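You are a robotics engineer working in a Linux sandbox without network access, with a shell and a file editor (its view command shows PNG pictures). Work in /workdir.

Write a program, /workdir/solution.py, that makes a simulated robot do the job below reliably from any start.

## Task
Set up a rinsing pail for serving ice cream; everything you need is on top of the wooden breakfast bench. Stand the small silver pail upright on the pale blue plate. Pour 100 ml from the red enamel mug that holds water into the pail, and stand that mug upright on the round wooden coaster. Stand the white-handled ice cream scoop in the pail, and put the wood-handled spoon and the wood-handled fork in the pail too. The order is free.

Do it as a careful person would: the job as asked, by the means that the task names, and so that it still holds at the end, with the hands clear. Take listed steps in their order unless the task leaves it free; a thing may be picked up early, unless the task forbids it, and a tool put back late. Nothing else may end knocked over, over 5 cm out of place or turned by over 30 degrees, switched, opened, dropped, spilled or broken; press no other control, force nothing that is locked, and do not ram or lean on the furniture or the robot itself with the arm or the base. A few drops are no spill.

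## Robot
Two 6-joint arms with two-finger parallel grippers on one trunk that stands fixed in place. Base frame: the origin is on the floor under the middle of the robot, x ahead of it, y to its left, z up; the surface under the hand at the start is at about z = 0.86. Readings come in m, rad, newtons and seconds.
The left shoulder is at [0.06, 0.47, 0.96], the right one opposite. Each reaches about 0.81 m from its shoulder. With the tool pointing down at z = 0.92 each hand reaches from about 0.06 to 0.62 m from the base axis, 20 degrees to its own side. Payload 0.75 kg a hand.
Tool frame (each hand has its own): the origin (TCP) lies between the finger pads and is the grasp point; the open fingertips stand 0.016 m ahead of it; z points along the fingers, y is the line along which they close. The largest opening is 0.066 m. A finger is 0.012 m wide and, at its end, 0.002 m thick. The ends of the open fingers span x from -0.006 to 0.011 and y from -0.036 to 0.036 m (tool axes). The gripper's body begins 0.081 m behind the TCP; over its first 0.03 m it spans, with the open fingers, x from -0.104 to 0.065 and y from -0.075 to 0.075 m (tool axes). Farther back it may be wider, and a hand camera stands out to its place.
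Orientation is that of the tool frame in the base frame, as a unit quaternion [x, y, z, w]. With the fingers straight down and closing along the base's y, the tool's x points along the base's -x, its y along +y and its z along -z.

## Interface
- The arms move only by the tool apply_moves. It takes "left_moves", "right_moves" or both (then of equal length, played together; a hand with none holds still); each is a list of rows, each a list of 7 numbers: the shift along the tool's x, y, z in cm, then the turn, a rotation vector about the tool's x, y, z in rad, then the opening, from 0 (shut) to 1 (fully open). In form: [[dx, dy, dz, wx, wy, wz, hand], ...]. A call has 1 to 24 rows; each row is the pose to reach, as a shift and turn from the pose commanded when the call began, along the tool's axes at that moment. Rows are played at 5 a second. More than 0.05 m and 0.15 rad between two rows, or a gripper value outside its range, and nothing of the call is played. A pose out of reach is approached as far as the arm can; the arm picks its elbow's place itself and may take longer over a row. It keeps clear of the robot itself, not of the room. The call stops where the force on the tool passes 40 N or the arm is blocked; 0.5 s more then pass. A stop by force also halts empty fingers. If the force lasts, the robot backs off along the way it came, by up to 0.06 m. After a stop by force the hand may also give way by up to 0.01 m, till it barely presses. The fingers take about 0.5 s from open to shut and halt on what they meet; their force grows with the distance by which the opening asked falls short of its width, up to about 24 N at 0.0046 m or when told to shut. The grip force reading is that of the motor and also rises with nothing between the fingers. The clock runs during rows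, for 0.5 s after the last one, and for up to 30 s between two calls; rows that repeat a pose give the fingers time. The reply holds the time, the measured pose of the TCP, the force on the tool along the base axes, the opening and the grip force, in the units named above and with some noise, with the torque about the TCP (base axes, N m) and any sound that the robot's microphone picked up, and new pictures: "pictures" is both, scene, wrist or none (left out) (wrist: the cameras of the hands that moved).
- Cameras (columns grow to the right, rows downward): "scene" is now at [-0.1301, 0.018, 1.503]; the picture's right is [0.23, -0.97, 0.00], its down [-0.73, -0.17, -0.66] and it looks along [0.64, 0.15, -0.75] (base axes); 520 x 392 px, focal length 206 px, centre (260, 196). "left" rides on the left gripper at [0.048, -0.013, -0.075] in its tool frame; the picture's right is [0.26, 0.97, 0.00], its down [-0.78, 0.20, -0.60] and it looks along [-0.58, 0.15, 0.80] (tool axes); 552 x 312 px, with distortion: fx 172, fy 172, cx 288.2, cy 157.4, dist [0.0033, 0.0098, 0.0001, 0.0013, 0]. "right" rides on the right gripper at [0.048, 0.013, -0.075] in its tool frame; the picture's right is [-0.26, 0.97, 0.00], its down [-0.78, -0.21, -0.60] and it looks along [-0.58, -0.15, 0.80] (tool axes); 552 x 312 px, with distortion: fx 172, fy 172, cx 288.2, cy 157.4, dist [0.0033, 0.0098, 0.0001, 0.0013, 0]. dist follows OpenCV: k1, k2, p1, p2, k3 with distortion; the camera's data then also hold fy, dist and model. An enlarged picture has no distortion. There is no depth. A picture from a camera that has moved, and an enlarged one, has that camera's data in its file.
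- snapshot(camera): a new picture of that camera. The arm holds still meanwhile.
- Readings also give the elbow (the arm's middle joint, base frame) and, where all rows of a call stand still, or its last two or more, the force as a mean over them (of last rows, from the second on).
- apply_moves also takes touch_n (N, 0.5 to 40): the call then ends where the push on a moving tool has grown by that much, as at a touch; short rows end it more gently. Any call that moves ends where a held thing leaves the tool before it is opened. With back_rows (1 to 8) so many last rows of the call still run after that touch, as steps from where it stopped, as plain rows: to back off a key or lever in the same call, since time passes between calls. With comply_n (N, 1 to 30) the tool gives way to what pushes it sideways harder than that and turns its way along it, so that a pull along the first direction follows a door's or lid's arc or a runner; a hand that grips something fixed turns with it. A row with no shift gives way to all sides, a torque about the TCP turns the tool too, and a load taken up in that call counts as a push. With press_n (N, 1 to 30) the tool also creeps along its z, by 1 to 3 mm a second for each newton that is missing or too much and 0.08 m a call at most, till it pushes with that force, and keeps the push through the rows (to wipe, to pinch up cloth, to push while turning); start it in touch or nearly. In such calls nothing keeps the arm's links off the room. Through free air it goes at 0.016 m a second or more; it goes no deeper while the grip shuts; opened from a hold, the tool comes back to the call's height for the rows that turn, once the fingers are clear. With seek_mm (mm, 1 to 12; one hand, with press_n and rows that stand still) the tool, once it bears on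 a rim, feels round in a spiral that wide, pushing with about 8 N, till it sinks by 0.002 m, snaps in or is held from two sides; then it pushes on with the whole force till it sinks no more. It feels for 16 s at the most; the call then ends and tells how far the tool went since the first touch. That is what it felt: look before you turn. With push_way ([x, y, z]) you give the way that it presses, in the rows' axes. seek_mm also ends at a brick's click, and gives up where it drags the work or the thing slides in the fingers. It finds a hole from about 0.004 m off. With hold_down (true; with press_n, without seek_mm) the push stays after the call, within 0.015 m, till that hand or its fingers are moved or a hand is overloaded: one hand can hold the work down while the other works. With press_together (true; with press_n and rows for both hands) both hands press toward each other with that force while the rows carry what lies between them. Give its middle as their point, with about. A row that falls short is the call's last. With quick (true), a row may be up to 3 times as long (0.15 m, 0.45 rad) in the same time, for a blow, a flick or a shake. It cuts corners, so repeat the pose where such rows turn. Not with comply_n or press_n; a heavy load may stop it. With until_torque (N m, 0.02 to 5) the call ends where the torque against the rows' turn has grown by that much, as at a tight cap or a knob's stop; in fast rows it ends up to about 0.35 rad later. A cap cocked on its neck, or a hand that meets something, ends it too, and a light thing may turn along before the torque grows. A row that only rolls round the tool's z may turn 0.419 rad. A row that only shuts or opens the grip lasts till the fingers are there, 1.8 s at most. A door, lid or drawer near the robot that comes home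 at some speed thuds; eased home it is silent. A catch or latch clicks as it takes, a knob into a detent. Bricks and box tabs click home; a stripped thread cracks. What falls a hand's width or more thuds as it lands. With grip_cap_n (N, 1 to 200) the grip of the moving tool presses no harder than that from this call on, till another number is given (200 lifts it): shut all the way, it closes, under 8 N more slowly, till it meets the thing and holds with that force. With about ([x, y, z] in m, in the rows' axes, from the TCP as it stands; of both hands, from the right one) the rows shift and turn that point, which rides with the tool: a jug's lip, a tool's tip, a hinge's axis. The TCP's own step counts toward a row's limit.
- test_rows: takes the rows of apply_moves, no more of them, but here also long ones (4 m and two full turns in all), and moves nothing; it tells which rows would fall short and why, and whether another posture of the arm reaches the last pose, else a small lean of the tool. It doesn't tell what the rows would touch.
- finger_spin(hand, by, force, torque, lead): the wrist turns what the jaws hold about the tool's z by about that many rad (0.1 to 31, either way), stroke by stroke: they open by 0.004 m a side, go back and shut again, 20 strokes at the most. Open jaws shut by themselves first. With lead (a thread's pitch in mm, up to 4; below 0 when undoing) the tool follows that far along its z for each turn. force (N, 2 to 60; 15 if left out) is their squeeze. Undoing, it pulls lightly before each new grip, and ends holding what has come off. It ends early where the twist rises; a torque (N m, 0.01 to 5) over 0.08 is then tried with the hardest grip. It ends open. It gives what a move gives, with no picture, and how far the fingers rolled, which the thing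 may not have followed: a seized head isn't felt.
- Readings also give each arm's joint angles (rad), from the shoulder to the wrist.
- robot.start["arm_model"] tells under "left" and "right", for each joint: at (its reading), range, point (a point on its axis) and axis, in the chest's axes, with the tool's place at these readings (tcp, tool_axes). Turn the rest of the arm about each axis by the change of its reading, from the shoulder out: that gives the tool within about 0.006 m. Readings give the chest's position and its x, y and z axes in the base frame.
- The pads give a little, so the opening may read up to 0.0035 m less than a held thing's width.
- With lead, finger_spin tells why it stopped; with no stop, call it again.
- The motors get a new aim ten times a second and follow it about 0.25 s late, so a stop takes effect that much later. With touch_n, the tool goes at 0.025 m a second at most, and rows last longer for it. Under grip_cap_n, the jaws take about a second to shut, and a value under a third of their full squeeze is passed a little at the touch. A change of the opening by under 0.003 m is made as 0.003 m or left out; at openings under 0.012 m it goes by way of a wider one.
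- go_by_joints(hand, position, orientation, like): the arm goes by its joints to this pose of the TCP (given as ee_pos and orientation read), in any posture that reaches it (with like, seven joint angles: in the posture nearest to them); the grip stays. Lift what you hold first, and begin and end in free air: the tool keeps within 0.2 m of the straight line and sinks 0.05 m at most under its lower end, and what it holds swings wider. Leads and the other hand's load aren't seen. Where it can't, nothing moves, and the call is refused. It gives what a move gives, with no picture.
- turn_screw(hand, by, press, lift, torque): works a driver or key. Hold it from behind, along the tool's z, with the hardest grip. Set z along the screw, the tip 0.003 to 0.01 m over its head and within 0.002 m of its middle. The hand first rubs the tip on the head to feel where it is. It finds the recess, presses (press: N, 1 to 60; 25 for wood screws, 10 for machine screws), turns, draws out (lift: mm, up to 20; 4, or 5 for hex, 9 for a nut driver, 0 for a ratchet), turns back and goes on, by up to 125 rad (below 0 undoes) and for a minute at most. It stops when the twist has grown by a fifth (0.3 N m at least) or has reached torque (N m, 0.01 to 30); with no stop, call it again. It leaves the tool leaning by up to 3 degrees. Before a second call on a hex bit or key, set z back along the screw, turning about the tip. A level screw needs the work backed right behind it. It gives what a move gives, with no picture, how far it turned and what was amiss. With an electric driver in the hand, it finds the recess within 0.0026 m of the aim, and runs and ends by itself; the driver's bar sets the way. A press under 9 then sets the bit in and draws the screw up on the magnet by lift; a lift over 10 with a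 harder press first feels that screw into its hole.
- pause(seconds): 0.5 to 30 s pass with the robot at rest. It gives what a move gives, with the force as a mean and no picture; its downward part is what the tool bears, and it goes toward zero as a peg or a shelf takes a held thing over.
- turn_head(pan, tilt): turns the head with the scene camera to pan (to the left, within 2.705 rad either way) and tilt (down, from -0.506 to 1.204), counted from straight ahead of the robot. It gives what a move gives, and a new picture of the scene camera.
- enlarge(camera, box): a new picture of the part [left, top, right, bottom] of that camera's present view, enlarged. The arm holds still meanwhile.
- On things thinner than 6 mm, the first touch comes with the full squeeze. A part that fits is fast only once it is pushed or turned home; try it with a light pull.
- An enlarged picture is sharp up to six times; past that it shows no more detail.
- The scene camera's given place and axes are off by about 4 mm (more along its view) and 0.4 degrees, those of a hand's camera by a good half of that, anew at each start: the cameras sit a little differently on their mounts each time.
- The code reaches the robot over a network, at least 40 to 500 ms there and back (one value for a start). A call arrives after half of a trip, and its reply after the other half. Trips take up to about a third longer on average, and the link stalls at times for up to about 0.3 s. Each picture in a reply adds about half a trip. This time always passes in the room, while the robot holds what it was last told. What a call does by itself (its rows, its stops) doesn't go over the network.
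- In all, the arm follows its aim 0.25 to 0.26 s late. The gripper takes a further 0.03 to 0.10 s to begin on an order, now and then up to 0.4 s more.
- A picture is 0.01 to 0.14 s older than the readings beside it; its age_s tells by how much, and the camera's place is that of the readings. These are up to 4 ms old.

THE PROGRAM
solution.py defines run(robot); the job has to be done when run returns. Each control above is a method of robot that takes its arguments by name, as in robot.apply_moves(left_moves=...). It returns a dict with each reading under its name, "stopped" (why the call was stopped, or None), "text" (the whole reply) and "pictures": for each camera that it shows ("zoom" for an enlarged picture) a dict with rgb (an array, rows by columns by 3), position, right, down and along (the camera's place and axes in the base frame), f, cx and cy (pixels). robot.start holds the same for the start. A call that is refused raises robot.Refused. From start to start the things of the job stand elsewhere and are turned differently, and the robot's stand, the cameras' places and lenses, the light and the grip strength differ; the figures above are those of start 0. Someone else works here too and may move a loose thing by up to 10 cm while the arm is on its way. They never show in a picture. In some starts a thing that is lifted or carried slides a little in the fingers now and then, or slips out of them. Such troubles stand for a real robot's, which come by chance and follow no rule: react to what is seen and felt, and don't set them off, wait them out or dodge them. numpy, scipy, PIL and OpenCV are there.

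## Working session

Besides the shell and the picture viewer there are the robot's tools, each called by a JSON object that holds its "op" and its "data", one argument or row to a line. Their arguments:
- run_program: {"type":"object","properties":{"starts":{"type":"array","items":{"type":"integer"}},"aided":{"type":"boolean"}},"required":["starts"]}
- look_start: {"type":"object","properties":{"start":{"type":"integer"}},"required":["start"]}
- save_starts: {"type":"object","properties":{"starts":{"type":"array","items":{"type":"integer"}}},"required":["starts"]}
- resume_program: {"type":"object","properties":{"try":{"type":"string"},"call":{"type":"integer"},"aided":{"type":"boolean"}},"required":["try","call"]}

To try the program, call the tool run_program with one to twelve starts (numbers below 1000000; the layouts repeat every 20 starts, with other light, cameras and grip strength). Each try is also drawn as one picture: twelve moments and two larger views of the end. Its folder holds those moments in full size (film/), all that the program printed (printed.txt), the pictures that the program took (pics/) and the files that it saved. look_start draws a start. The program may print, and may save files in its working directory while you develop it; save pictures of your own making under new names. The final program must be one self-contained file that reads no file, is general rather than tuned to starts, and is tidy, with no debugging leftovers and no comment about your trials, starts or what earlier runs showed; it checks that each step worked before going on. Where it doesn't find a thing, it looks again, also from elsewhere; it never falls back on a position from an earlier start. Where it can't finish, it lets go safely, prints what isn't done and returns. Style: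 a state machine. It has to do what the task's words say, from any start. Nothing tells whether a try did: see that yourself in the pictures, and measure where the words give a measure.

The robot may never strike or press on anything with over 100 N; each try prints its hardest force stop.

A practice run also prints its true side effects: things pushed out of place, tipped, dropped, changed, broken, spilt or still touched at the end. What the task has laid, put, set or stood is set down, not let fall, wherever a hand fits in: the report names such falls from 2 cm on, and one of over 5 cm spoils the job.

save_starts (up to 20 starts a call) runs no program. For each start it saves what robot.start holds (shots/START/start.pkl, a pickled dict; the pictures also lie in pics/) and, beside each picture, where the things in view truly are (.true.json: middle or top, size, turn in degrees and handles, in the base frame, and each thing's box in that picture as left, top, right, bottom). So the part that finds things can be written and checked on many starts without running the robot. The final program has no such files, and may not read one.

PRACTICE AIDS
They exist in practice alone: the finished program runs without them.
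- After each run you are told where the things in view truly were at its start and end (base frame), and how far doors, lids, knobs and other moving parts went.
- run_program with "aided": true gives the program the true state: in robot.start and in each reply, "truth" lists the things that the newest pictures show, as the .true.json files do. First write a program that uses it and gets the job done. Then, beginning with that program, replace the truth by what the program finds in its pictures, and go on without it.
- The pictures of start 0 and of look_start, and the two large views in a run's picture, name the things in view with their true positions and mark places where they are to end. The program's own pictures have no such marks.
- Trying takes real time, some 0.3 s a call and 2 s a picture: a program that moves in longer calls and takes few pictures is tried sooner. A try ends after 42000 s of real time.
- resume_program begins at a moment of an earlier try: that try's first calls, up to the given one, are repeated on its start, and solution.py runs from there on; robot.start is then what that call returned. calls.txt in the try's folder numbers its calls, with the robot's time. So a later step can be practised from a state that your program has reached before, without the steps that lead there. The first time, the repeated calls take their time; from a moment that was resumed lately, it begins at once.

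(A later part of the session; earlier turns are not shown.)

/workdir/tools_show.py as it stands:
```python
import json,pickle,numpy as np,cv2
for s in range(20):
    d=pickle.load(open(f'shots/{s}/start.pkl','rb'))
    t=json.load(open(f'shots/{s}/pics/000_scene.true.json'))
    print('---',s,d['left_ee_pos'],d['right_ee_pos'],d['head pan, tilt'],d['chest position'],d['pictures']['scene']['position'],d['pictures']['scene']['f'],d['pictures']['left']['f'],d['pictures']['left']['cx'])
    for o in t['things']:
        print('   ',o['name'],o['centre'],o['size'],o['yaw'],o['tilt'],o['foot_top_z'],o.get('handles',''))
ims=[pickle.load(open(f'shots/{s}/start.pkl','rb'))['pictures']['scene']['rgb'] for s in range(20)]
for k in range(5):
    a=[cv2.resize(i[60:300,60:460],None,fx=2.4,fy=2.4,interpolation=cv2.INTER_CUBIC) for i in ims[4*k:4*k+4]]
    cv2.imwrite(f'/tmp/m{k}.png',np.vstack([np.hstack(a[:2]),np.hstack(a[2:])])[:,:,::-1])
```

View /tmp/m0.png

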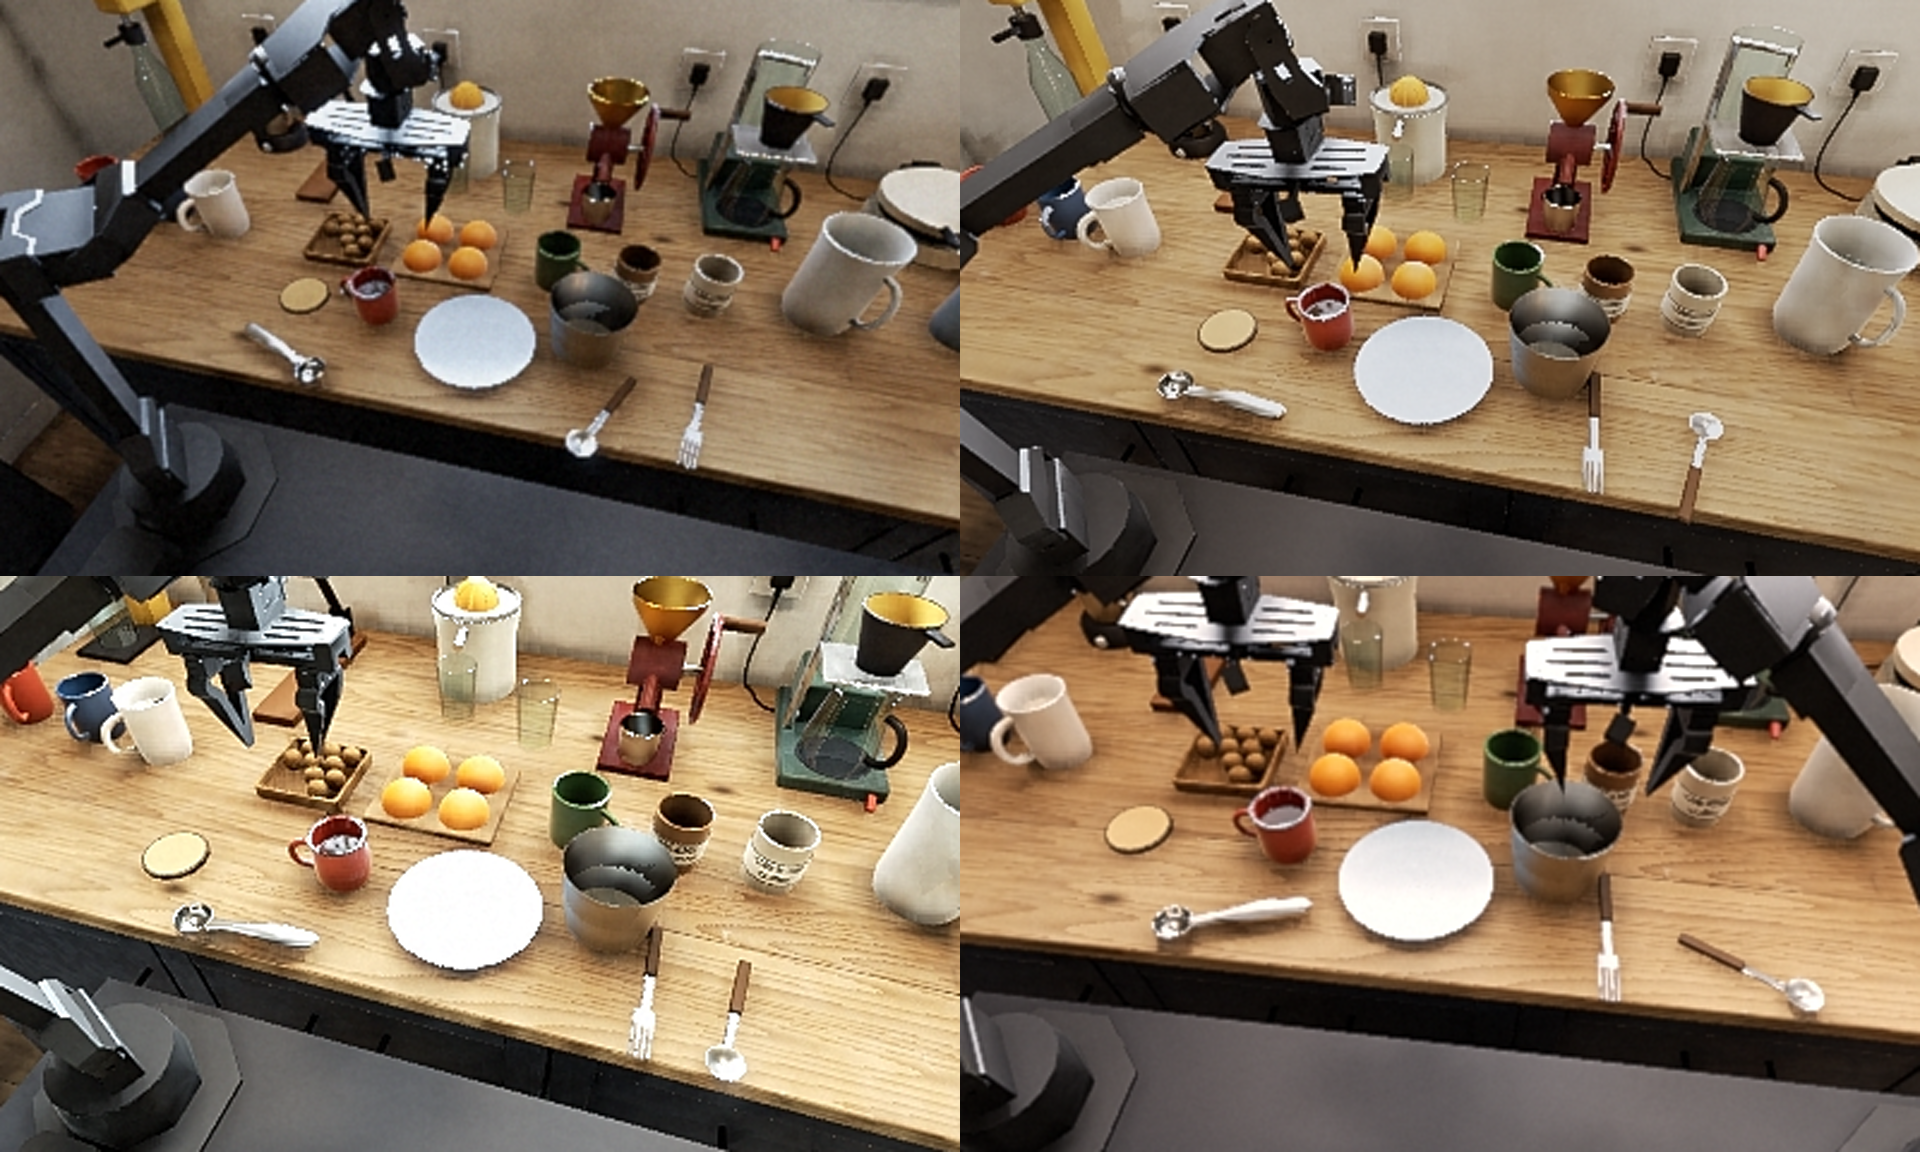

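View /tmp/m1.png

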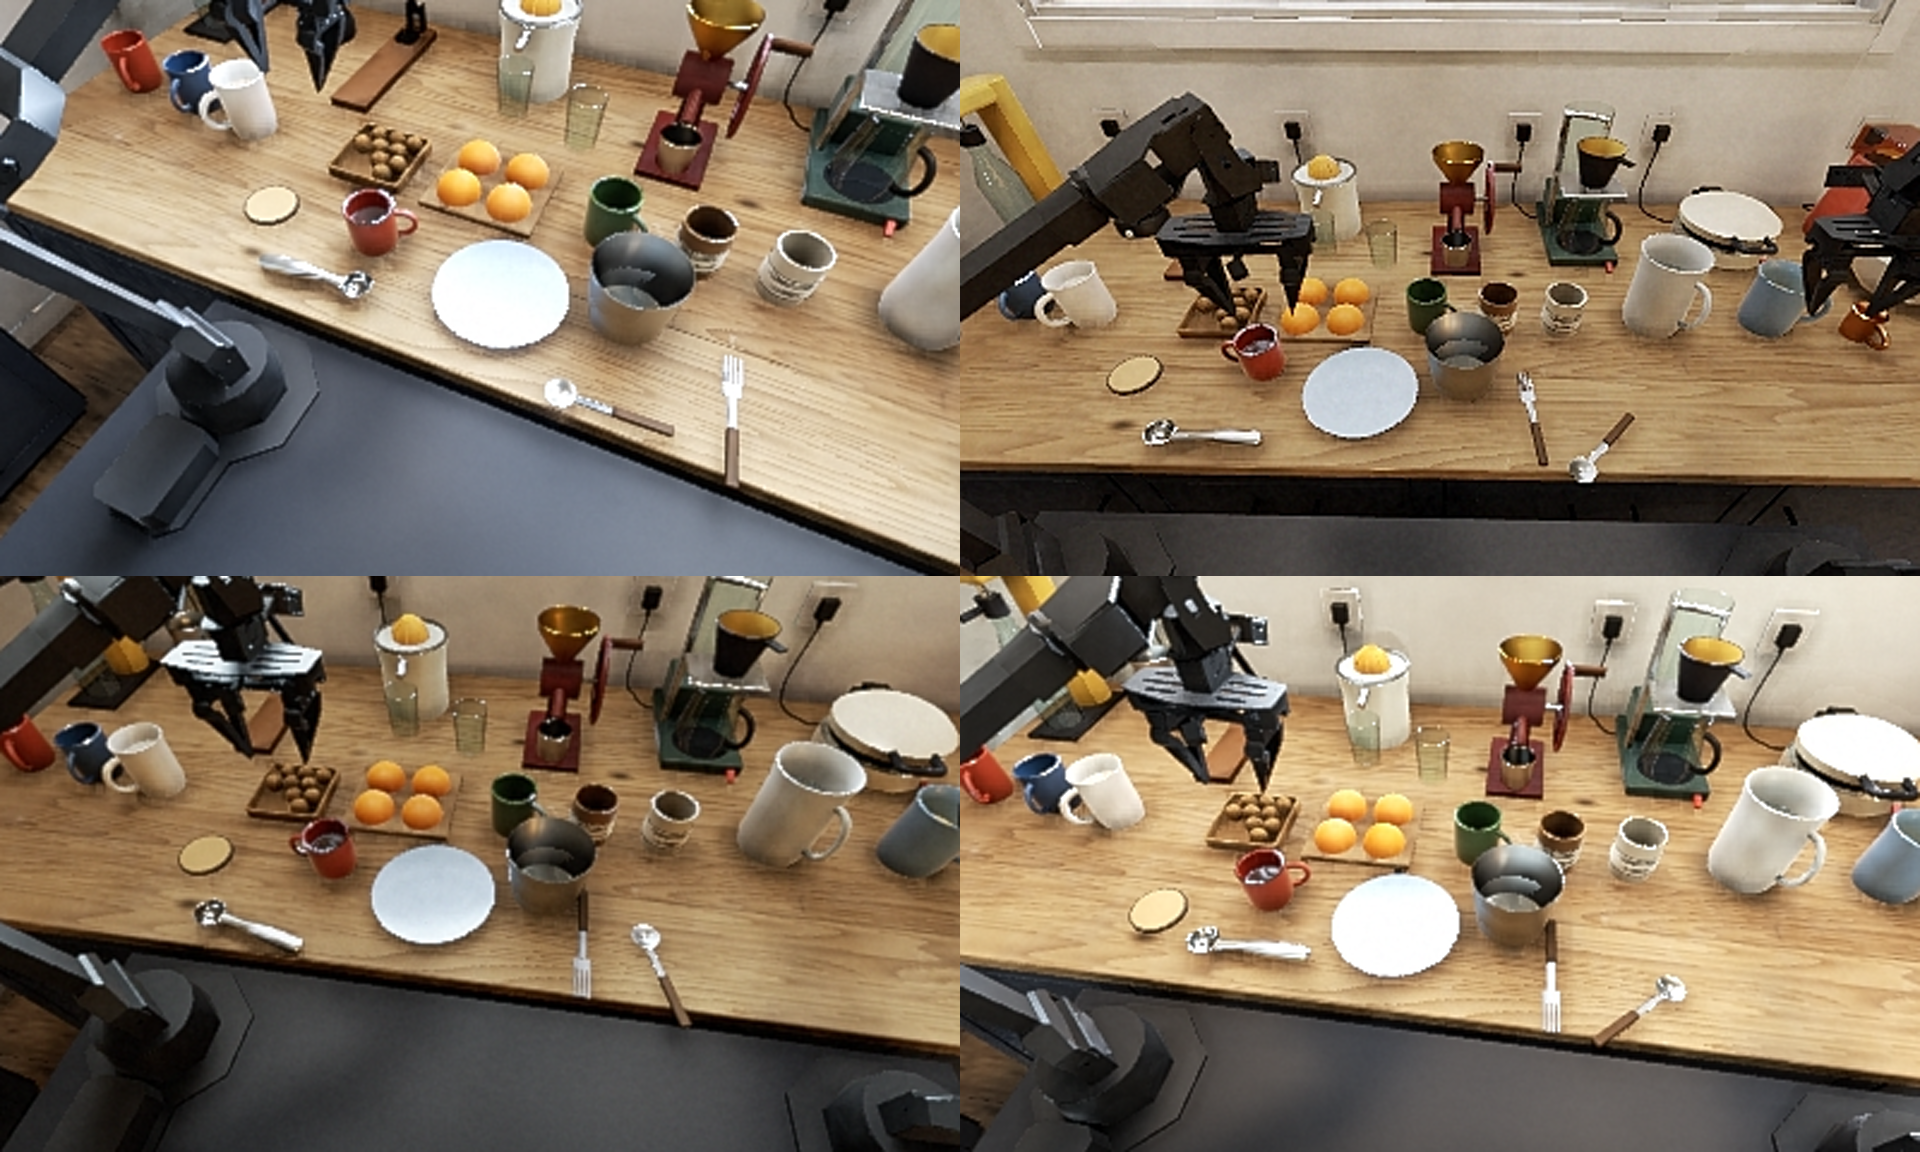

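```bash
cd /workdir; cat > solution.py <<'E'
import numpy as np, pickle, time, os, sys
def proj(c,p):
    d=np.array(p)-c['position']; z=d@c['along']
    return np.array([c['cx']+c['f']*(d@c['right'])/z, c['cy']+c['f']*(d@c['down'])/z])
def run(robot):
    print(os.getcwd(), sys.version, [m for m in dir(robot) if not m.startswith('_')])
    s=robot.start
    print(s['truth'] if 'truth' in s else None)
    T={o['name']:o for o in (s['truth']['things'] if isinstance(s['truth'],dict) else s['truth'])}
    t=time.time()
    r=robot.go_by_joints(hand='left',position=[0.2,0.7,1.2],orientation=[0,1,0,0])
    print(r['text'],time.time()-t)
    print(robot.test_rows(left_moves=[[-30,0,0,0,0,0,1],[-70,0,0,0,0,0,1]]))
    out={}
    r=robot.turn_head(pan=0.25,tilt=0.85); c=r['pictures']['scene']; print(r['text'])
    out['scene']=c
    for n in ['ice pail','dessert plate','enamel camping mug','birch coaster','ice cream scoop','wood-handled spoon','wood-handled fork']:
        u,v=proj(c,T[n]['centre'])
        t=time.time()
        r=robot.enlarge(camera='scene',box=[int(u-43),int(v-33),int(u+43),int(v+33)])
        z=r['pictures']['zoom']; out[n]=z
        print(n,time.time()-t,{a:(b if a!='rgb' else b.shape) for a,b in z.items()}, r.keys(), r['text'])
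    r=robot.enlarge(camera='scene',box=[130,130,390,280]); out['wide']=r['pictures']['zoom'];print({a:(b if a!='rgb' else b.shape) for a,b in out['wide'].items()})
    u,v=proj(c,T['enamel camping mug']['centre'])
    r=robot.enlarge(camera='scene',box=[u-20,v-20,u+20,v+20]); out['tight']=r['pictures']['zoom'];print({a:(b if a!='rgb' else b.shape) for a,b in out['tight'].items()})
    r=robot.enlarge(camera='right',box=[200,80,400,220]); out['rz']=r['pictures']['zoom'];print({a:(b if a!='rgb' else b.shape) for a,b in out['rz'].items()})
    pickle.dump(out,open('out.pkl','wb'))
E
```

```text
(no output)
```

{"op": "run_program", "data": {
  "starts": [0],
  "aided": true
}}

```text
start 0: the program ran to its end; ended at 7 s after 13 calls; force stops 0; side effects: none; picture: runs/002_start0/film.png
truly, at the start (base frame, m): ice pail middle [0.43, -0.03, 0.91], turned 90.0 degrees; dessert plate middle [0.39, 0.15, 0.866], turned 90.0 degrees; enamel camping mug middle [0.422, 0.351, 0.897], turned 81.0 degrees; birch coaster middle [0.424, 0.48, 0.864], turned 97.0 degrees; ice cream scoop middle [0.29, 0.451, 0.873], turned -113.0 degrees; wood-handled spoon middle [0.294, -0.073, 0.864], turned 62.0 degrees; wood-handled fork middle [0.33, -0.209, 0.864], turned 77.0 degrees; enamel water jug middle [0.573, -0.43, 0.945], turned -150.0 degrees; halved orange middle [0.558, 0.205, 0.892], turned 170.0 degrees; halved orange middle [0.558, 0.295, 0.892], turned -150.0 degrees; batter jug middle [0.583, -0.668, 0.92], turned -110.0 degrees; stoneware mug middle [0.561, 0.025, 0.905], turned -120.0 degrees; ground coffee jar middle [0.57, -0.23, 0.903], turned -90.0 degrees; small cutting board middle [0.6, 0.25, 0.867], turned 90.0 degrees
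truly, at the end (base frame, m): ice pail middle [0.43, -0.03, 0.91], turned 90.0 degrees; dessert plate middle [0.39, 0.15, 0.866], turned 90.0 degrees; enamel camping mug middle [0.422, 0.351, 0.897], turned 81.0 degrees; birch coaster middle [0.424, 0.48, 0.864], turned 97.0 degrees; ice cream scoop middle [0.29, 0.451, 0.873], turned -113.0 degrees; wood-handled spoon middle [0.294, -0.073, 0.864], turned 62.0 degrees; wood-handled fork middle [0.33, -0.209, 0.864], turned 77.0 degrees; enamel water jug middle [0.573, -0.43, 0.945], turned -150.0 degrees; batter jug middle [0.583, -0.668, 0.92], turned -110.0 degrees; ground coffee jar middle [0.57, -0.23, 0.903], turned -90.0 degrees
63 {'position': array([-0.1305,  0.0195,  1.503 ]), 'right': array([ 0.247, -0.969,  0.   ]), 'down': array([-0.7281, -0.1856, -0.6598]), 'along': array([ 0.6394,  0.163 , -0.7514]), 'f': 1222.6, 'cx': 675.8, 'cy': 291.0, 'age_s': 0.041, 'rgb': (392, 520, 3)} dict_keys(['stopped', 'text', '5.94 times; it has an f, cx and cy of its own', 'truth', 'pictures']) 5.94 times; it has an f, cx and cy of its own
ice cream scoop 0.997821569442749 {'position': array([-0.1305,  0.0195,  1.503 ]), 'right': array([ 0.247, -0.969,  0.   ]), 'down': array([-0.7281, -0.1856, -0.6598]), 'along': array([ 0.6394,  0.163 , -0.7514]), 'f': 1222.6, 'cx': 735.2, 'cy': 154.4, 'age_s': 0.03, 'rgb': (392, 520, 3)} dict_keys(['stopped', 'text', '5.94 times; it has an f, cx and cy of its own', 'truth', 'pictures']) 5.94 times; it has an f, cx and cy of its own
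wood-handled spoon 0.9697585105895996 {'position': array([-0.1305,  0.0195,  1.503 ]), 'right': array([ 0.247, -0.969,  0.   ]), 'down': array([-0.7281, -0.1856, -0.6598]), 'along': array([ 0.6394,  0.163 , -0.7514]), 'f': 1222.6, 'cx': -60.7, 'cy': -17.8, 'age_s': 0.023, 'rgb': (392, 520, 3)} dict_keys(['stopped', 'text', '5.94 times; it has an f, cx and cy of its own', 'truth', 'pictures']) 5.94 times; it has an f, cx and cy of its own
wood-handled fork 0.9051105976104736 {'position': array([-0.1305,  0.0195,  1.503 ]), 'right': array([ 0.247, -0.969,  0.   ]), 'down': array([-0.7281, -0.1856, -0.6598]), 'along': array([ 0.6394,  0.163 , -0.7514]), 'f': 1222.6, 'cx': -292.4, 'cy': -11.9, 'age_s': 0.025, 'rgb': (392, 520, 3)} dict_keys(['stopped', 'text', '5.94 times; it has an f, cx and cy of its own', 'truth', 'pictures']) 5.94 times; it has an f, cx and cy of its own
{'position': array([-0.1305,  0.0195,  1.503 ]), 'right': array([ 0.247, -0.969,  0.   ]), 'down': array([-0.7281, -0.1856, -0.6598]), 'along': array([ 0.6394,  0.163 , -0.7514]), 'f': 411.7, 'cx': 260.0, 'cy': 178.0, 'age_s': 0.028, 'rgb': (392, 520, 3)}
{'position': array([-0.1305,  0.0195,  1.503 ]), 'right': array([ 0.247, -0.969,  0.   ]), 'down': array([-0.7281, -0.1856, -0.6598]), 'along': array([ 0.6394,  0.163 , -0.7514]), 'f': 2017.3, 'cx': 692.2, 'cy': 345.9, 'age_s': 0.031, 'rgb': (392, 520, 3)}
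{'position': array([ 0.2519, -0.4576,  1.2342]), 'right': array([ 0.2514,  0.9679, -0.0028]), 'down': array([ 0.7808, -0.2011,  0.5916]), 'along': array([ 0.5721, -0.151 , -0.8062]), 'f': 386.9, 'cx': 250.1, 'cy': 173.8, 'age_s': 0.038, 'rgb': (315, 552, 3)}
```

```bash
cd /workdir; ls runs/002_start0 runs/002_start0/pics runs/002_start0/film; cut -c1-700 runs/002_start0/printed.txt | head -70; cat runs/002_start0/calls.txt | cut -c1-200; python3 -c "
import pickle,cv2,numpy as np
o=pickle.load(open('runs/002_start0/out.pkl','rb'))
n=['ice pail','dessert plate','enamel camping mug','birch coaster','ice cream scoop','wood-handled spoon','wood-handled fork','wide','tight']
a=[o[k]['rgb'] for k in n]
cv2.imwrite('/tmp/a.png',np.vstack([np.hstack(a[i:i+3]) for i in (0,3,6)])[:,:,::-1])
"
```

```text
runs/002_start0:
calls.txt
film
film.png
out.pkl
pics
printed.txt
solution.py

runs/002_start0/film:
00_0s.png
01_0s.png
02_0s.png
03_4s.png
04_4s.png
05_4s.png
06_4s.png
07_4s.png
08_4s.png
09_7s.png
10_7s.png
11_7s.png

runs/002_start0/pics:
000_left.json
000_left.png
000_right.json
000_right.png
000_scene.json
000_scene.png
003_scene.json
003_scene.png
004_zoom.json
004_zoom.png
005_zoom.json
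005_zoom.png
006_zoom.json
006_zoom.png
007_zoom.json
007_zoom.png
008_zoom.json
008_zoom.png
009_zoom.json
009_zoom.png
010_zoom.json
010_zoom.png
011_zoom.json
011_zoom.png
012_zoom.json
012_zoom.png
013_zoom.json
013_zoom.png
/workdir/runs/002_start0 3.13.15 (main, Aug  5 2026, 12:25:43) [GCC 15.3.0] ['Refused', 'start']
[{'name': 'ice pail', 'centre': [0.43, -0.03, 0.91], 'size': [0.136, 0.129, 0.1], 'yaw': 90.0, 'tilt': 0, 'foot_top_z': [0.86, 0.96]}, {'name': 'dessert plate', 'centre': [0.39, 0.15, 0.866], 'size': [0.2, 0.2, 0.013], 'yaw': 90.0, 'tilt': 0, 'foot_top_z': [0.86, 0.873]}, {'name': 'enamel camping mug', 'centre': [0.422, 0.351, 0.897], 'size': [0.111, 0.072, 0.075], 'yaw': 81.0, 'tilt': 0, 'foot_top_z': [0.86, 0.935], 'handles': [[0.43, 0.4, 0.9]]}, {'name': 'birch coaster', 'centre': [0.424, 0.48, 0.864], 'size': [0.092, 0.092, 0.009], 'yaw': 97.0, 'tilt': 0, 'foot_top_z': [0.86, 0.869]}, {'name': 'ice cream scoop', 'centre': [0.29, 0.451, 0.873], 'size': [0.19, 0.048, 0.026], 'yaw': -113.0,
time_s: 2.9
left_ee_pos: [0.2038, 0.7032, 1.1937]
left_orientation: [-0.001, 1.0, -0.011, -0.007]
left_force: [8.0, 10.7, 12.4]
left_torque: [-0.34, 0.24, 0.05]
left_finger_gap: 0.066
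left_gripper_force: 0.1
left_joint angles: [-1.018, -0.169, 0.0, 1.3, -0.002, 2.037, -1.018]
left_elbow: [0.0639, 0.4769, 1.2659]
right_ee_pos: [0.3006, -0.4698, 1.1578]
right_orientation: [-0.002, 1.0, 0.0, -0.003]
right_force: [-2.3, 1.6, -2.7]
right_torque: [-0.06, -0.27, -0.05]
right_finger_gap: 0.066
right_gripper_force: 0.0
right_joint angles: [0.0, -0.337, 0.0, 1.585, 0.0, 1.899, -0.003]
right_elbow: [0.017, -0.4699, 1.263]
chest position: [-0.0002, -0.0001, 0.9599]
chest axes: [[1.0, 0.0, 0.0], [0.0, 1.0, 0.0], [0.0, 0.0, 1.0]]
head pan, tilt: [0.229, 0.85] 5.9510955810546875
{'stopped': None, 'text': 'left hand would fall short: row 1, 2 (row 1: joint 5 at its end (1 is at the shoulder); short by 0.111 m and 0.0 rad; no clear posture reaches the last pose from here)', 'left hand would fall short': 'row 1, 2 (row 1: joint 5 at its end (1 is at the shoulder); short by 0.111 m and 0.0 rad; no clear posture reaches the last pose from here)', 'truth': [{'name': 'ice pail', 'centre': [0.43, -0.03, 0.91], 'size': [0.136, 0.129, 0.1], 'yaw': 90.0, 'tilt': 0, 'foot_top_z': [0.86, 0.96]}, {'name': 'dessert plate', 'centre': [0.39, 0.15, 0.866], 'size': [0.2, 0.2, 0.013], 'yaw': 90.0, 'tilt': 0, 'foot_top_z': [0.86, 0.873]}, {'name': 'enamel camping mug', 'centre': [0.422,
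time_s: 4.3
left_ee_pos: [0.2034, 0.7035, 1.1937]
left_orientation: [-0.001, 1.0, -0.011, -0.007]
left_force: [7.8, 10.7, 13.0]
left_torque: [-0.31, 0.28, 0.07]
left_finger_gap: 0.066
left_gripper_force: 0.1
left_joint angles: [-1.021, -0.169, 0.0, 1.302, -0.002, 2.037, -1.019]
left_elbow: [0.0639, 0.4769, 1.2659]
right_ee_pos: [0.3006, -0.4699, 1.1578]
right_orientation: [-0.002, 1.0, 0.0, -0.003]
right_force: [0.3, 1.7, -2.2]
right_torque: [-0.05, -0.26, -0.08]
right_finger_gap: 0.066
right_gripper_force: 0.1
right_joint angles: [0.0, -0.337, 0.0, 1.585, 0.0, 1.899, -0.003]
right_elbow: [0.017, -0.4699, 1.263]
chest position: [-0.0002, -0.0001, 0.9599]
chest axes: [[1.0, 0.0, 0.0], [0.0, 1.0, 0.0], [0.0, 0.0, 1.0]]
head pan, tilt: [0.25, 0.85]
ice pail 0.9744772911071777 {'position': array([-0.1305,  0.0195,  1.503 ]), 'right': array([ 0.247, -0.969,  0.   ]), 'down': array([-0.7281, -0.1856, -0.6598]), 'along': array([ 0.6394,  0.163 , -0.7514]), 'f': 1222.6, 'cx': -25.1, 'cy': 207.9, 'age_s': 0.032, 'rgb': (392, 520, 3)} dict_keys(['stopped', 'text', '5.94 times; it has an f, cx and cy of its own', 'truth', 'pictures']) 5.94 times; it has an f, cx and cy of its own
dessert plate 1.1135501861572266 {'position': array([-0.1305,  0.0195,  1.503 ]), 'right': array([ 0.247, -0.969,  0.   ]), 'down': array([-0.7281, -0.1856, -0.6598]), 'along': array([ 0.6394,  0.163 , -0.7514]), 'f': 1222.6, 'cx': 260.0, 'cy': 172.2, 'age_s': 0.035, 'rgb': (392, 520, 3)} dict_keys(['stopped', 'text', '5.94 times; it has an f, cx and cy of its own', 'truth', 'pictures']) 5.94 times; it has an f, cx and cy of its own
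enamel camping mug 0.9514434337615967 {'position': array([-0.1305,  0.0195,  1.503 ]), 'right': array([ 0.247, -0.969,  0.   ]), 'down': array([-0.7281, -0.1856, -0.6598]), 'along': array([ 0.6394,  0.163 , -0.7514]), 'f': 1222.6, 'cx': 527.3, 'cy': 291.0, 'age_s': 0.048, 'rgb': (392, 520, 3)} dict_keys(['stopped', 'text', '5.94 times; it has an f, cx and cy of its own', 'truth', 'pictures']) 5.94 times; it has an f, cx and cy of its own
birch coaster 0.9702954292297363 {'position': array([-0.1305,  0.0195,  1.503 ]), 'right': array([ 0.247, -0.969,  0.   ]), 'down': array([-0.7281, -0.1856, -0.6598]), 'along': array([ 0.6394,  0.163 , -0.7514]), 'f': 1222.6, 'cx': 675.8, 'cy': 291.0, 'age_s': 0.041, 'rgb': (392, 520, 3)} dict_keys(['stopped', 'text', '5.94 times; it has an f, cx and cy of its own', 'truth', 'pictures']) 5.94 times; it has an f, cx and cy of its own
ice cream scoop 0.997821569442749 {'position': array([-0.1305,  0.0195,  1.503 ]), 'right': array([ 0.247, -0.969,  0.   ]), 'down': array([-0.7281, -0.1856, -0.6598]), 'along': array([ 0.6394,  0.163 , -0.7514]), 'f': 1222.6, 'cx': 735.2, 'cy': 154.4, 'age_s': 0.03, 'rgb': (392, 520, 3)} dict_keys(['stopped', 'text', '5.94 times; it has an f, cx and cy of its own', 'truth', 'pictures']) 5.94 times; it has an f, cx and cy of its own
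wood-handled spoon 0.9697585105895996 {'position': array([-0.1305,  0.0195,  1.503 ]), 'right': array([ 0.247, -0.969,  0.   ]), 'down': array([-0.7281, -0.1856, -0.6598]), 'along': array([ 0.6394,  0.163 , -0.7514]), 'f': 1222.6, 'cx': -60.7, 'cy': -17.8, 'age_s': 0.023, 'rgb': (392, 520, 3)} dict_keys(['stopped', 'text', '5.94 times; it has an f, cx and cy of its own', 'truth', 'pictures']) 5.94 times; it has an f, cx and cy of its own
wood-handled fork 0.9051105976104736 {'position': array([-0.1305,  0.0195,  1.503 ]), 'right': array([ 0.247, -0.969,  0.   ]), 'down': array([-0.7281, -0.1856, -0.6598]), 'along': array([ 0.6394,  0.163 , -0.7514]), 'f': 1222.6, 'cx': -292.4, 'cy': -11.9, 'age_s': 0.025, 'rgb': (392, 520, 3)} dict_keys(['stopped', 'text', '5.94 times; it has an f, cx and cy of its own', 'truth', 'pictures']) 5.94 times; it has an f, cx and cy of its own
{'position': array([-0.1305,  0.0195,  1.503 ]), 'right': array([ 0.247, -0.969,  0.   ]), 'down': array([-0.7281, -0.1856, -0.6598]), 'along': array([ 0.6394,  0.163 , -0.7514]), 'f': 411.7, 'cx': 260.0, 'cy': 178.0, 'age_s': 0.028, 'rgb': (392, 520, 3)}
{'position': array([-0.1305,  0.0195,  1.503 ]), 'right': array([ 0.247, -0.969,  0.   ]), 'down': array([-0.7281, -0.1856, -0.6598]), 'along': array([ 0.6394,  0.163 , -0.7514]), 'f': 2017.3, 'cx': 692.2, 'cy': 345.9, 'age_s': 0.031, 'rgb': (392, 520, 3)}
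{'position': array([ 0.2519, -0.4576,  1.2342]), 'right': array([ 0.2514,  0.9679, -0.0028]), 'down': array([ 0.7808, -0.2011,  0.5916]), 'along': array([ 0.5721, -0.151 , -0.8062]), 'f': 386.9, 'cx': 250.1, 'cy': 173.8, 'age_s': 0.038, 'rgb': (315, 552, 3)}
1 2.9 s go_by_joints
2 3.1 s test_rows
3 4.3 s turn_head
4 4.5 s enlarge
5 4.8 s enlarge
6 5.1 s enlarge
7 5.3 s enlarge
8 5.6 s enlarge
9 5.9 s enlarge
10 6.2 s enlarge
11 6.4 s enlarge
12 6.7 s enlarge
13 7.0 s enlarge
```

View /tmp/a.png

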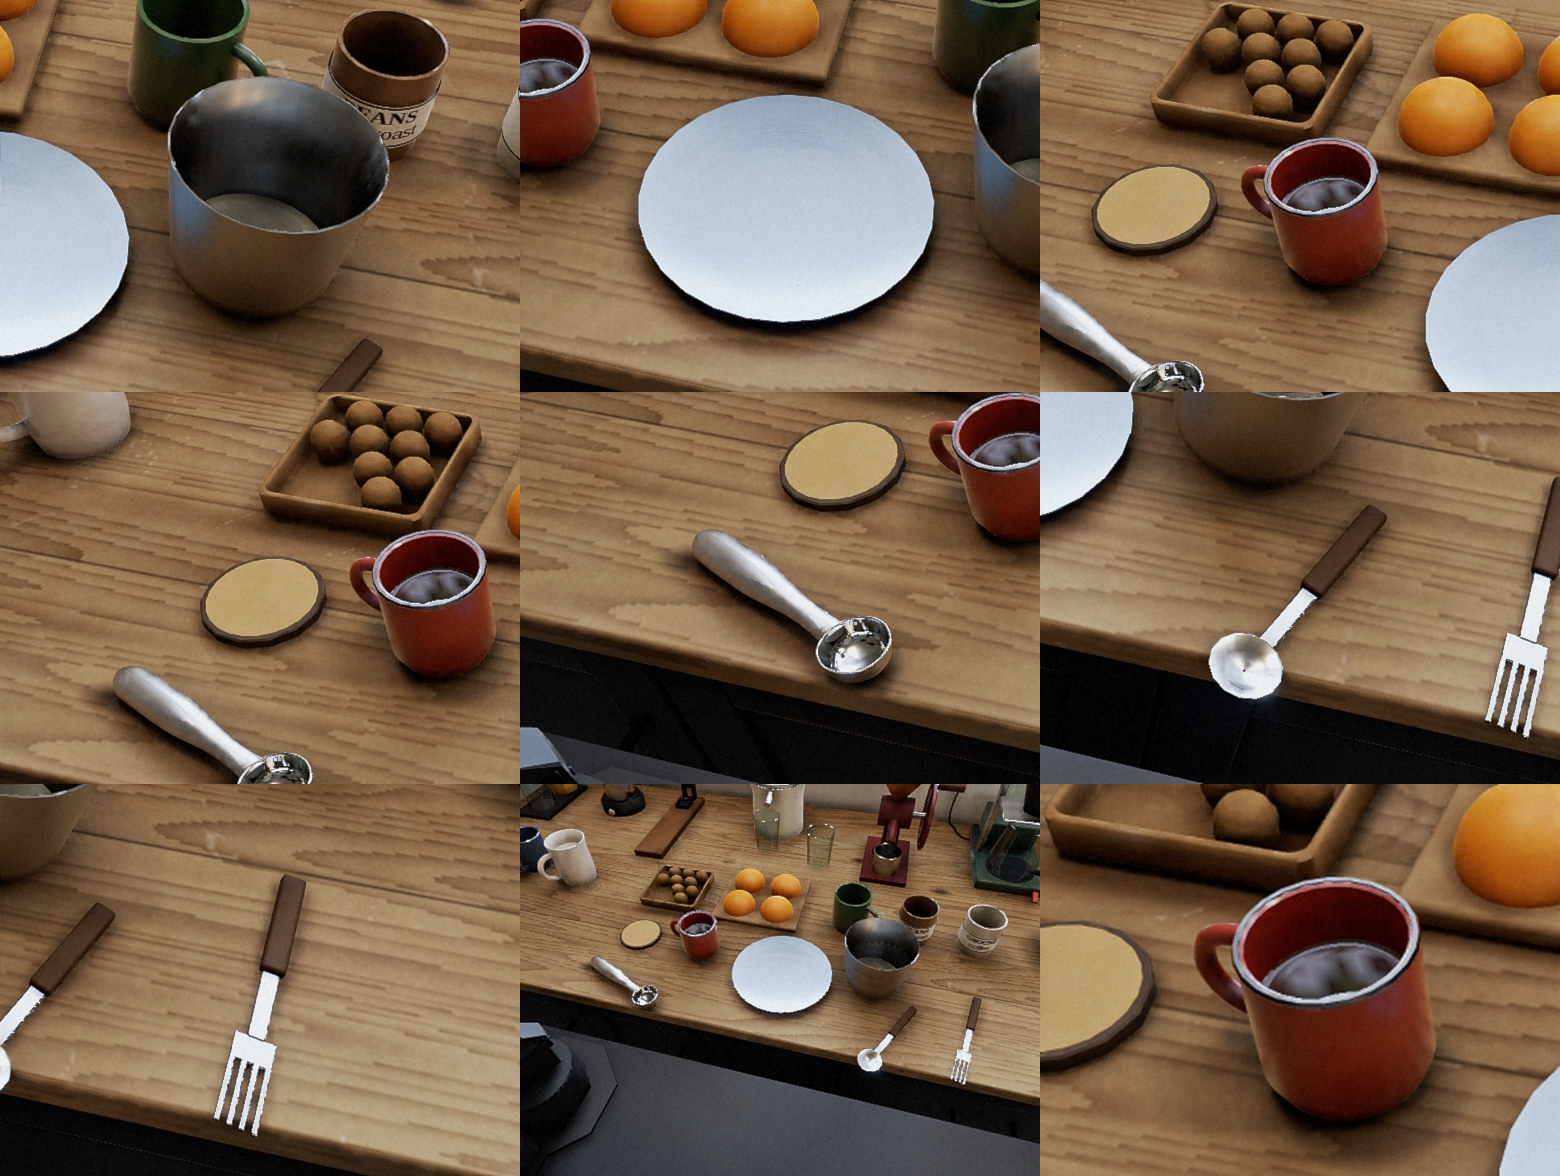

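View /workdir/runs/002_start0/film.png

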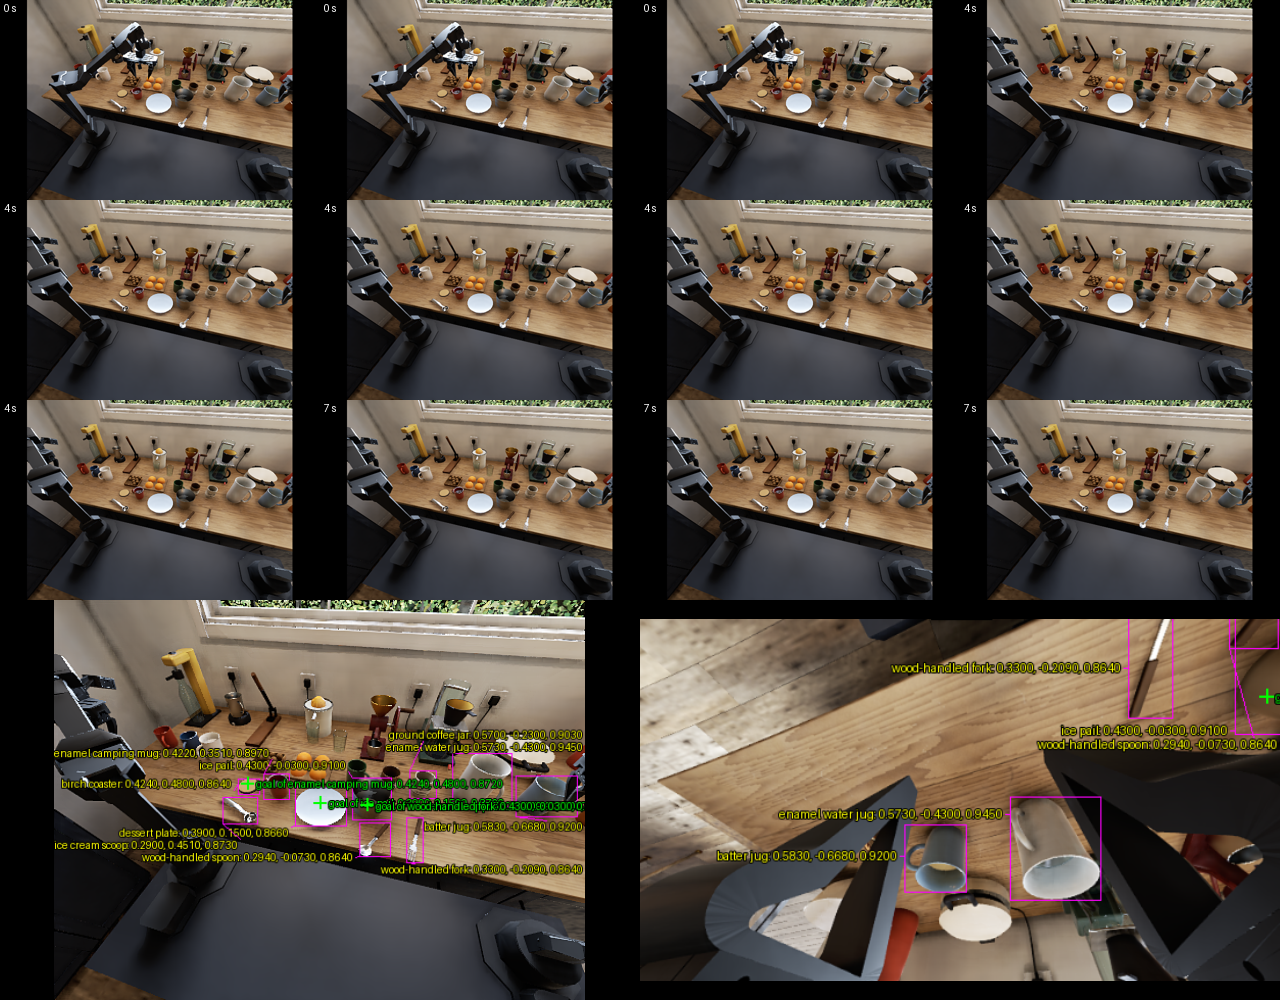

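```bash
mkdir -p /workdir/src /workdir/exp /workdir/dev; cd /workdir; mv tools_show.py dev/; cat > src/a_head.py <<'E'
import math

import cv2
import numpy as np
from scipy.optimize import least_squares
from scipy.spatial.transform import Rotation

UP = np.array([0.0, 0.0, 1.0])
BENCH_Z = 0.86


def unit(v):
    v = np.asarray(v, float)
    return v / np.linalg.norm(v)


def rot(vector):
    return cv2.Rodrigues(np.asarray(vector, float))[0]


def rotvec(matrix):
    return Rotation.from_matrix(matrix).as_rotvec()


def rot_y(a):
    c, s = math.cos(a), math.sin(a)
    return np.array([[c, 0, s], [0, 1, 0], [-s, 0, c]])


def rot_z(a):
    c, s = math.cos(a), math.sin(a)
    return np.array([[c, -s, 0], [s, c, 0], [0, 0, 1]])


def heading(a):
    return np.array([math.cos(a), math.sin(a), 0.0])


def wrap(a):
    return (a + math.pi) % (2 * math.pi) - math.pi


class Pose:
    """A rigid transform: position p and rotation matrix R."""

    def __init__(self, p, R):
        self.p, self.R = np.array(p, float), np.array(R, float)

    def __matmul__(self, other):
        return Pose(self.p + self.R @ other.p, self.R @ other.R)

    def inverse(self):
        return Pose(-self.R.T @ self.p, self.R.T)

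    def map(self, points):
        return np.asarray(points) @ self.R.T + self.p

    def shifted(self, by):
        return Pose(self.p + by, self.R)

    def turned(self, R, about):
        return Pose(about + R @ (self.p - about), R @ self.R)

    def toward(self, other, share):
        turn = rotvec(self.R.T @ other.R)
        return Pose(self.p + share * (other.p - self.p), self.R @ rot(share * turn))

    def gap(self, other):
        return np.linalg.norm(other.p - self.p), np.linalg.norm(rotvec(self.R.T @ other.R))


class Chain:
    """Closed-form kinematics of one six-joint arm."""

    UPPER, FORE, HAND, CRANK = 0.3058, 0.300, 0.200, 0.196
    LOW = np.array([-3.054, -1.815, 0.035, -3.054, -1.833, -3.054])
    HIGH = np.array([3.054, 1.222, 3.107, 3.054, 2.199, 3.054])

    def __init__(self, side):
        s = -1.0 if side == "left" else 1.0
        self.shoulder = np.array([0.06, -0.47 * s, 0.96])
        self.mirror = np.array([s, 1, 1, s, 1, s])

    def forward(self, joints):
        q = joints * self.mirror
        waist = rot_z(q[0])
        fore = waist @ rot_y(q[1] + q[2])
        R = fore @ rot_z(q[3]) @ rot_y(q[4]) @ rot_z(q[5])
        elbow = self.shoulder + self.UPPER * (waist @ rot_y(q[1] + self.CRANK))[:, 2]
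        return Pose(elbow + self.FORE * fore[:, 2] + self.HAND * R[:, 2], R)

    def inverse(self, pose):
        w = pose.p - self.HAND * pose.R[:, 2] - self.shoulder
        bend = (w @ w - self.UPPER ** 2 - self.FORE ** 2) / (2 * self.UPPER * self.FORE)
        if abs(bend) > 1:
            return None
        bend = math.acos(bend)
        upper = math.atan2(math.hypot(w[0], w[1]), w[2]) - math.atan2(
            self.FORE * math.sin(bend), self.UPPER + self.FORE * math.cos(bend))
        waist = math.atan2(w[1], w[0])
        M = (rot_z(waist) @ rot_y(upper + bend)).T @ pose.R
        q = [waist, upper - self.CRANK, bend + self.CRANK, math.atan2(M[1, 2], M[0, 2]),
             math.acos(min(1.0, max(-1.0, M[2, 2]))), math.atan2(M[2, 1], -M[2, 0])]
        return np.array(q) * self.mirror
E
cat > exp/common.py <<'E'
import pickle, time, traceback
class Rec:
    def __init__(s, robot):
        s.r=robot; s.start=robot.start; s.Refused=robot.Refused; s.log=[('start',{},s.strip(robot.start))]; s.notes=[]
    def strip(s,r):
        d={k:v for k,v in r.items() if k!='pictures'}
        d['pictures']={c:{a:b for a,b in p.items() if a!='rgb'} for c,p in r.get('pictures',{}).items()}
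        return d
    def __getattr__(s,n):
        f=getattr(s.r,n)
        def g(**k):
            try: r=f(**k)
            except s.Refused as e:
                s.log.append((n,k,{'refused':str(e),'pictures':{}})); raise
            s.log.append((n,k,s.strip(r))); return r
        return g
    def note(s,*a): s.notes.append((len(s.log)-1,)+a)
def run(robot):
    np.set_printoptions(precision=4,suppress=True,linewidth=200)
    rec=Rec(robot)
    try: main(rec)
    except Exception: print(traceback.format_exc())
    finally: pickle.dump((rec.log,rec.notes),open('log.pkl','wb'))
E
cat > exp/simple.py <<'E'
DOWN=np.diag([-1.,1,-1])
class SA:
    def __init__(s,robot,side):
        s.r=robot; s.side=side; s.ch=Chain(side); s.take(robot.start if side+'_ee_pos' in robot.start else robot.pause(seconds=0.5)); s.cmd=s.pose; s.open=1 if s.gap>0.04 else 0
    def take(s,r):
        s.last=r
        s.pose=Pose(r[s.side+'_ee_pos'],Rotation.from_quat(r[s.side+'_orientation']).as_matrix())
        s.q=np.delete(r[s.side+'_joint angles'],2); s.f=np.array(r[s.side+'_force']); s.gap=r[s.side+'_finger_gap']
    def show(s,tag=''):
        r=s.last
        extra=[l for l in r['text'].split('\n') if not l.startswith(('left_','right_','chest','head','time'))]
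        print(len(s.r.log)-1,tag,'t',r['time_s'],'p',s.pose.p,'err mm',np.round((s.pose.p-s.cmd.p)*1000,1),'deg',np.round(np.degrees(rotvec(s.pose.R@s.cmd.R.T)),1),'F',s.f,'gap',s.gap,r[s.side+'_gripper_force'],r['stopped'] or '',extra or '')
    def goj(s,P):
        q=s.ch.inverse(P)
        r=s.r.go_by_joints(hand=s.side,position=P.p.tolist(),orientation=Rotation.from_matrix(P.R).as_quat().tolist(),like=np.insert(q,2,0).tolist())
        s.take(r); s.cmd=P; return r
    def play(s,poses,op=None,**k):
        if op is not None: s.open=op
        for i in range(0,len(poses),24):
            ch=poses[i:i+24]; inv=s.cmd.inverse(); rows=[]
            for P in ch:
                d=inv@P; rows.append([*map(float,d.p*100),*map(float,rotvec(d.R)),float(s.open)])
            kk=dict(k)
            if i+24<len(poses): kk.pop('pictures',None)
            r=s.r.apply_moves(**{s.side+'_moves':rows},**kk); s.take(r); s.cmd=ch[-1]
            if r['stopped']: s.cmd=s.pose; break
        return r
    def line(s,P,op=None,v=0.03,w=0.12,hold=0,**k):
        d,a=s.cmd.gap(P); n=max(1,int(np.ceil(max(d/v,a/w))))
        return s.play([s.cmd.toward(P,(i+1)/n) for i in range(n)]+[P]*hold,op,**k)
    def settle(s,P,n=2,show=False):
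        for i in range(n):
            if s.pose.gap(P)[0]<0.0015 and s.pose.gap(P)[1]<0.015: break
            s.play([Pose(s.cmd.p+P.p-s.pose.p,P.R@s.pose.R.T@s.cmd.R)]*2)
            if show: s.show(' settle (left %s)'%np.round((s.pose.p-P.p)*1000,1))
def proj(c,p):
    d=np.array(p)-c['position']; z=d@c['along']
    return np.array([c['cx']+c['f']*(d@c['right'])/z, c['cy']+c['f']*(d@c['down'])/z])
def zoom(robot,c,p,k=6):
    u,v=proj(c,p); w,h=260/k,196/k
    u=min(max(u,w),520-w); v=min(max(v,h),392-h)
    return robot.enlarge(camera='scene',box=[u-w,v-h,u+w,v+h])
def truth(r): return {o['name']:o for o in r['truth']}
E
cat > exp/e1.py <<'E'
def main(robot):
    L=SA(robot,'left'); R=SA(robot,'right'); T=truth(robot.start)
    print('fk err',L.ch.forward(L.q).gap(L.pose),R.ch.forward(R.q).gap(R.pose), L.ch.inverse(L.pose)-L.q)
    L.goj(Pose([0.12,0.74,1.2],rot_z(1.35)@DOWN)); L.show('park')
    R.goj(Pose([0.12,-0.74,1.2],rot_z(-1.35)@DOWN)); R.show('park')
    c=robot.turn_head(pan=0.2,tilt=0.9)['pictures']['scene']
    for y in (0.55,0.3,0.05,-0.2,-0.42):
        zoom(robot,c,[0.36,y,0.86],c['f']**-1*950); robot.note('mosaic')
    x0=T['ice pail']['centre'][0]
    for A,pts in ((L,[(x0-0.08,0.5,1.0,0,0),(x0-0.08,0.5,0.94,0,0),(x0-0.08,0.5,0.94,1.5,0),(x0-0.08,0.5,0.94,-1.5,0),(x0-0.1,0.3,1.0,0,0),(x0-0.1,0.3,1.0,0,0.6),(x0-0.1,0.0,1.02,-1,0),(x0-0.1,0.0,1.02,-1,0.5)]),
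                  (R,[(x0-0.1,-0.4,1.0,0,0),(x0-0.1,-0.4,0.92,0,0),(x0-0.1,-0.25,0.92,1.5,0),(x0-0.1,-0.25,0.92,-1.5,0),(x0-0.1,-0.25,0.92,0,0.6),(x0-0.1,0.0,1.02,1,0)])):
        for i,(x,y,z,a,b) in enumerate(pts):
            P=Pose([x,y,z],rot_z(a)@rot_y(-b)@DOWN)
            if i==0: A.goj(P.shifted([0,0,0.15]))
            A.line(P); A.show('line'); A.settle(P,2,True)
            robot.snapshot(camera=A.side); robot.note('hand',A.side)
            if i<2:
                robot.enlarge(camera=A.side,box=[138,0,414,156]); robot.note('handzoom',A.side)
            zoom(robot,c,P.p+[0,0,0.03],4); robot.note('fingers',A.side)
        A.line(A.cmd.shifted([0,0,0.1]))
        s=1 if A is L else -1
        if A is L: A.goj(Pose([0.12,0.74*s,1.2],rot_z(1.35*s)@DOWN))
    P=Pose([x0-0.1,-0.38,0.93],DOWN)
    R.line(P.shifted([0,0,0.1])); R.line(P,0.5); R.show('above')
    for tn in (2,4,8):
        R.line(Pose([x0-0.1,-0.38,0.86],DOWN),v=0.004,touch_n=tn); R.show('touch %s'%tn)
        R.play([R.cmd]*2); R.show('hold')
        zoom(robot,c,R.pose.p,6); robot.note('touch')
        R.line(P.shifted([0,0,0.02])); R.line(P); R.show('above')
E
cat > dev/mk.sh <<'E'
#!/bin/bash
# usage: mk.sh files...  -> solution.py
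cd /workdir; cat "$@" > solution.py; python3 -m py_compile solution.py
E
chmod +x dev/mk.sh; dev/mk.sh src/a_head.py exp/common.py exp/simple.py exp/e1.py
```

```text
(no output)
```

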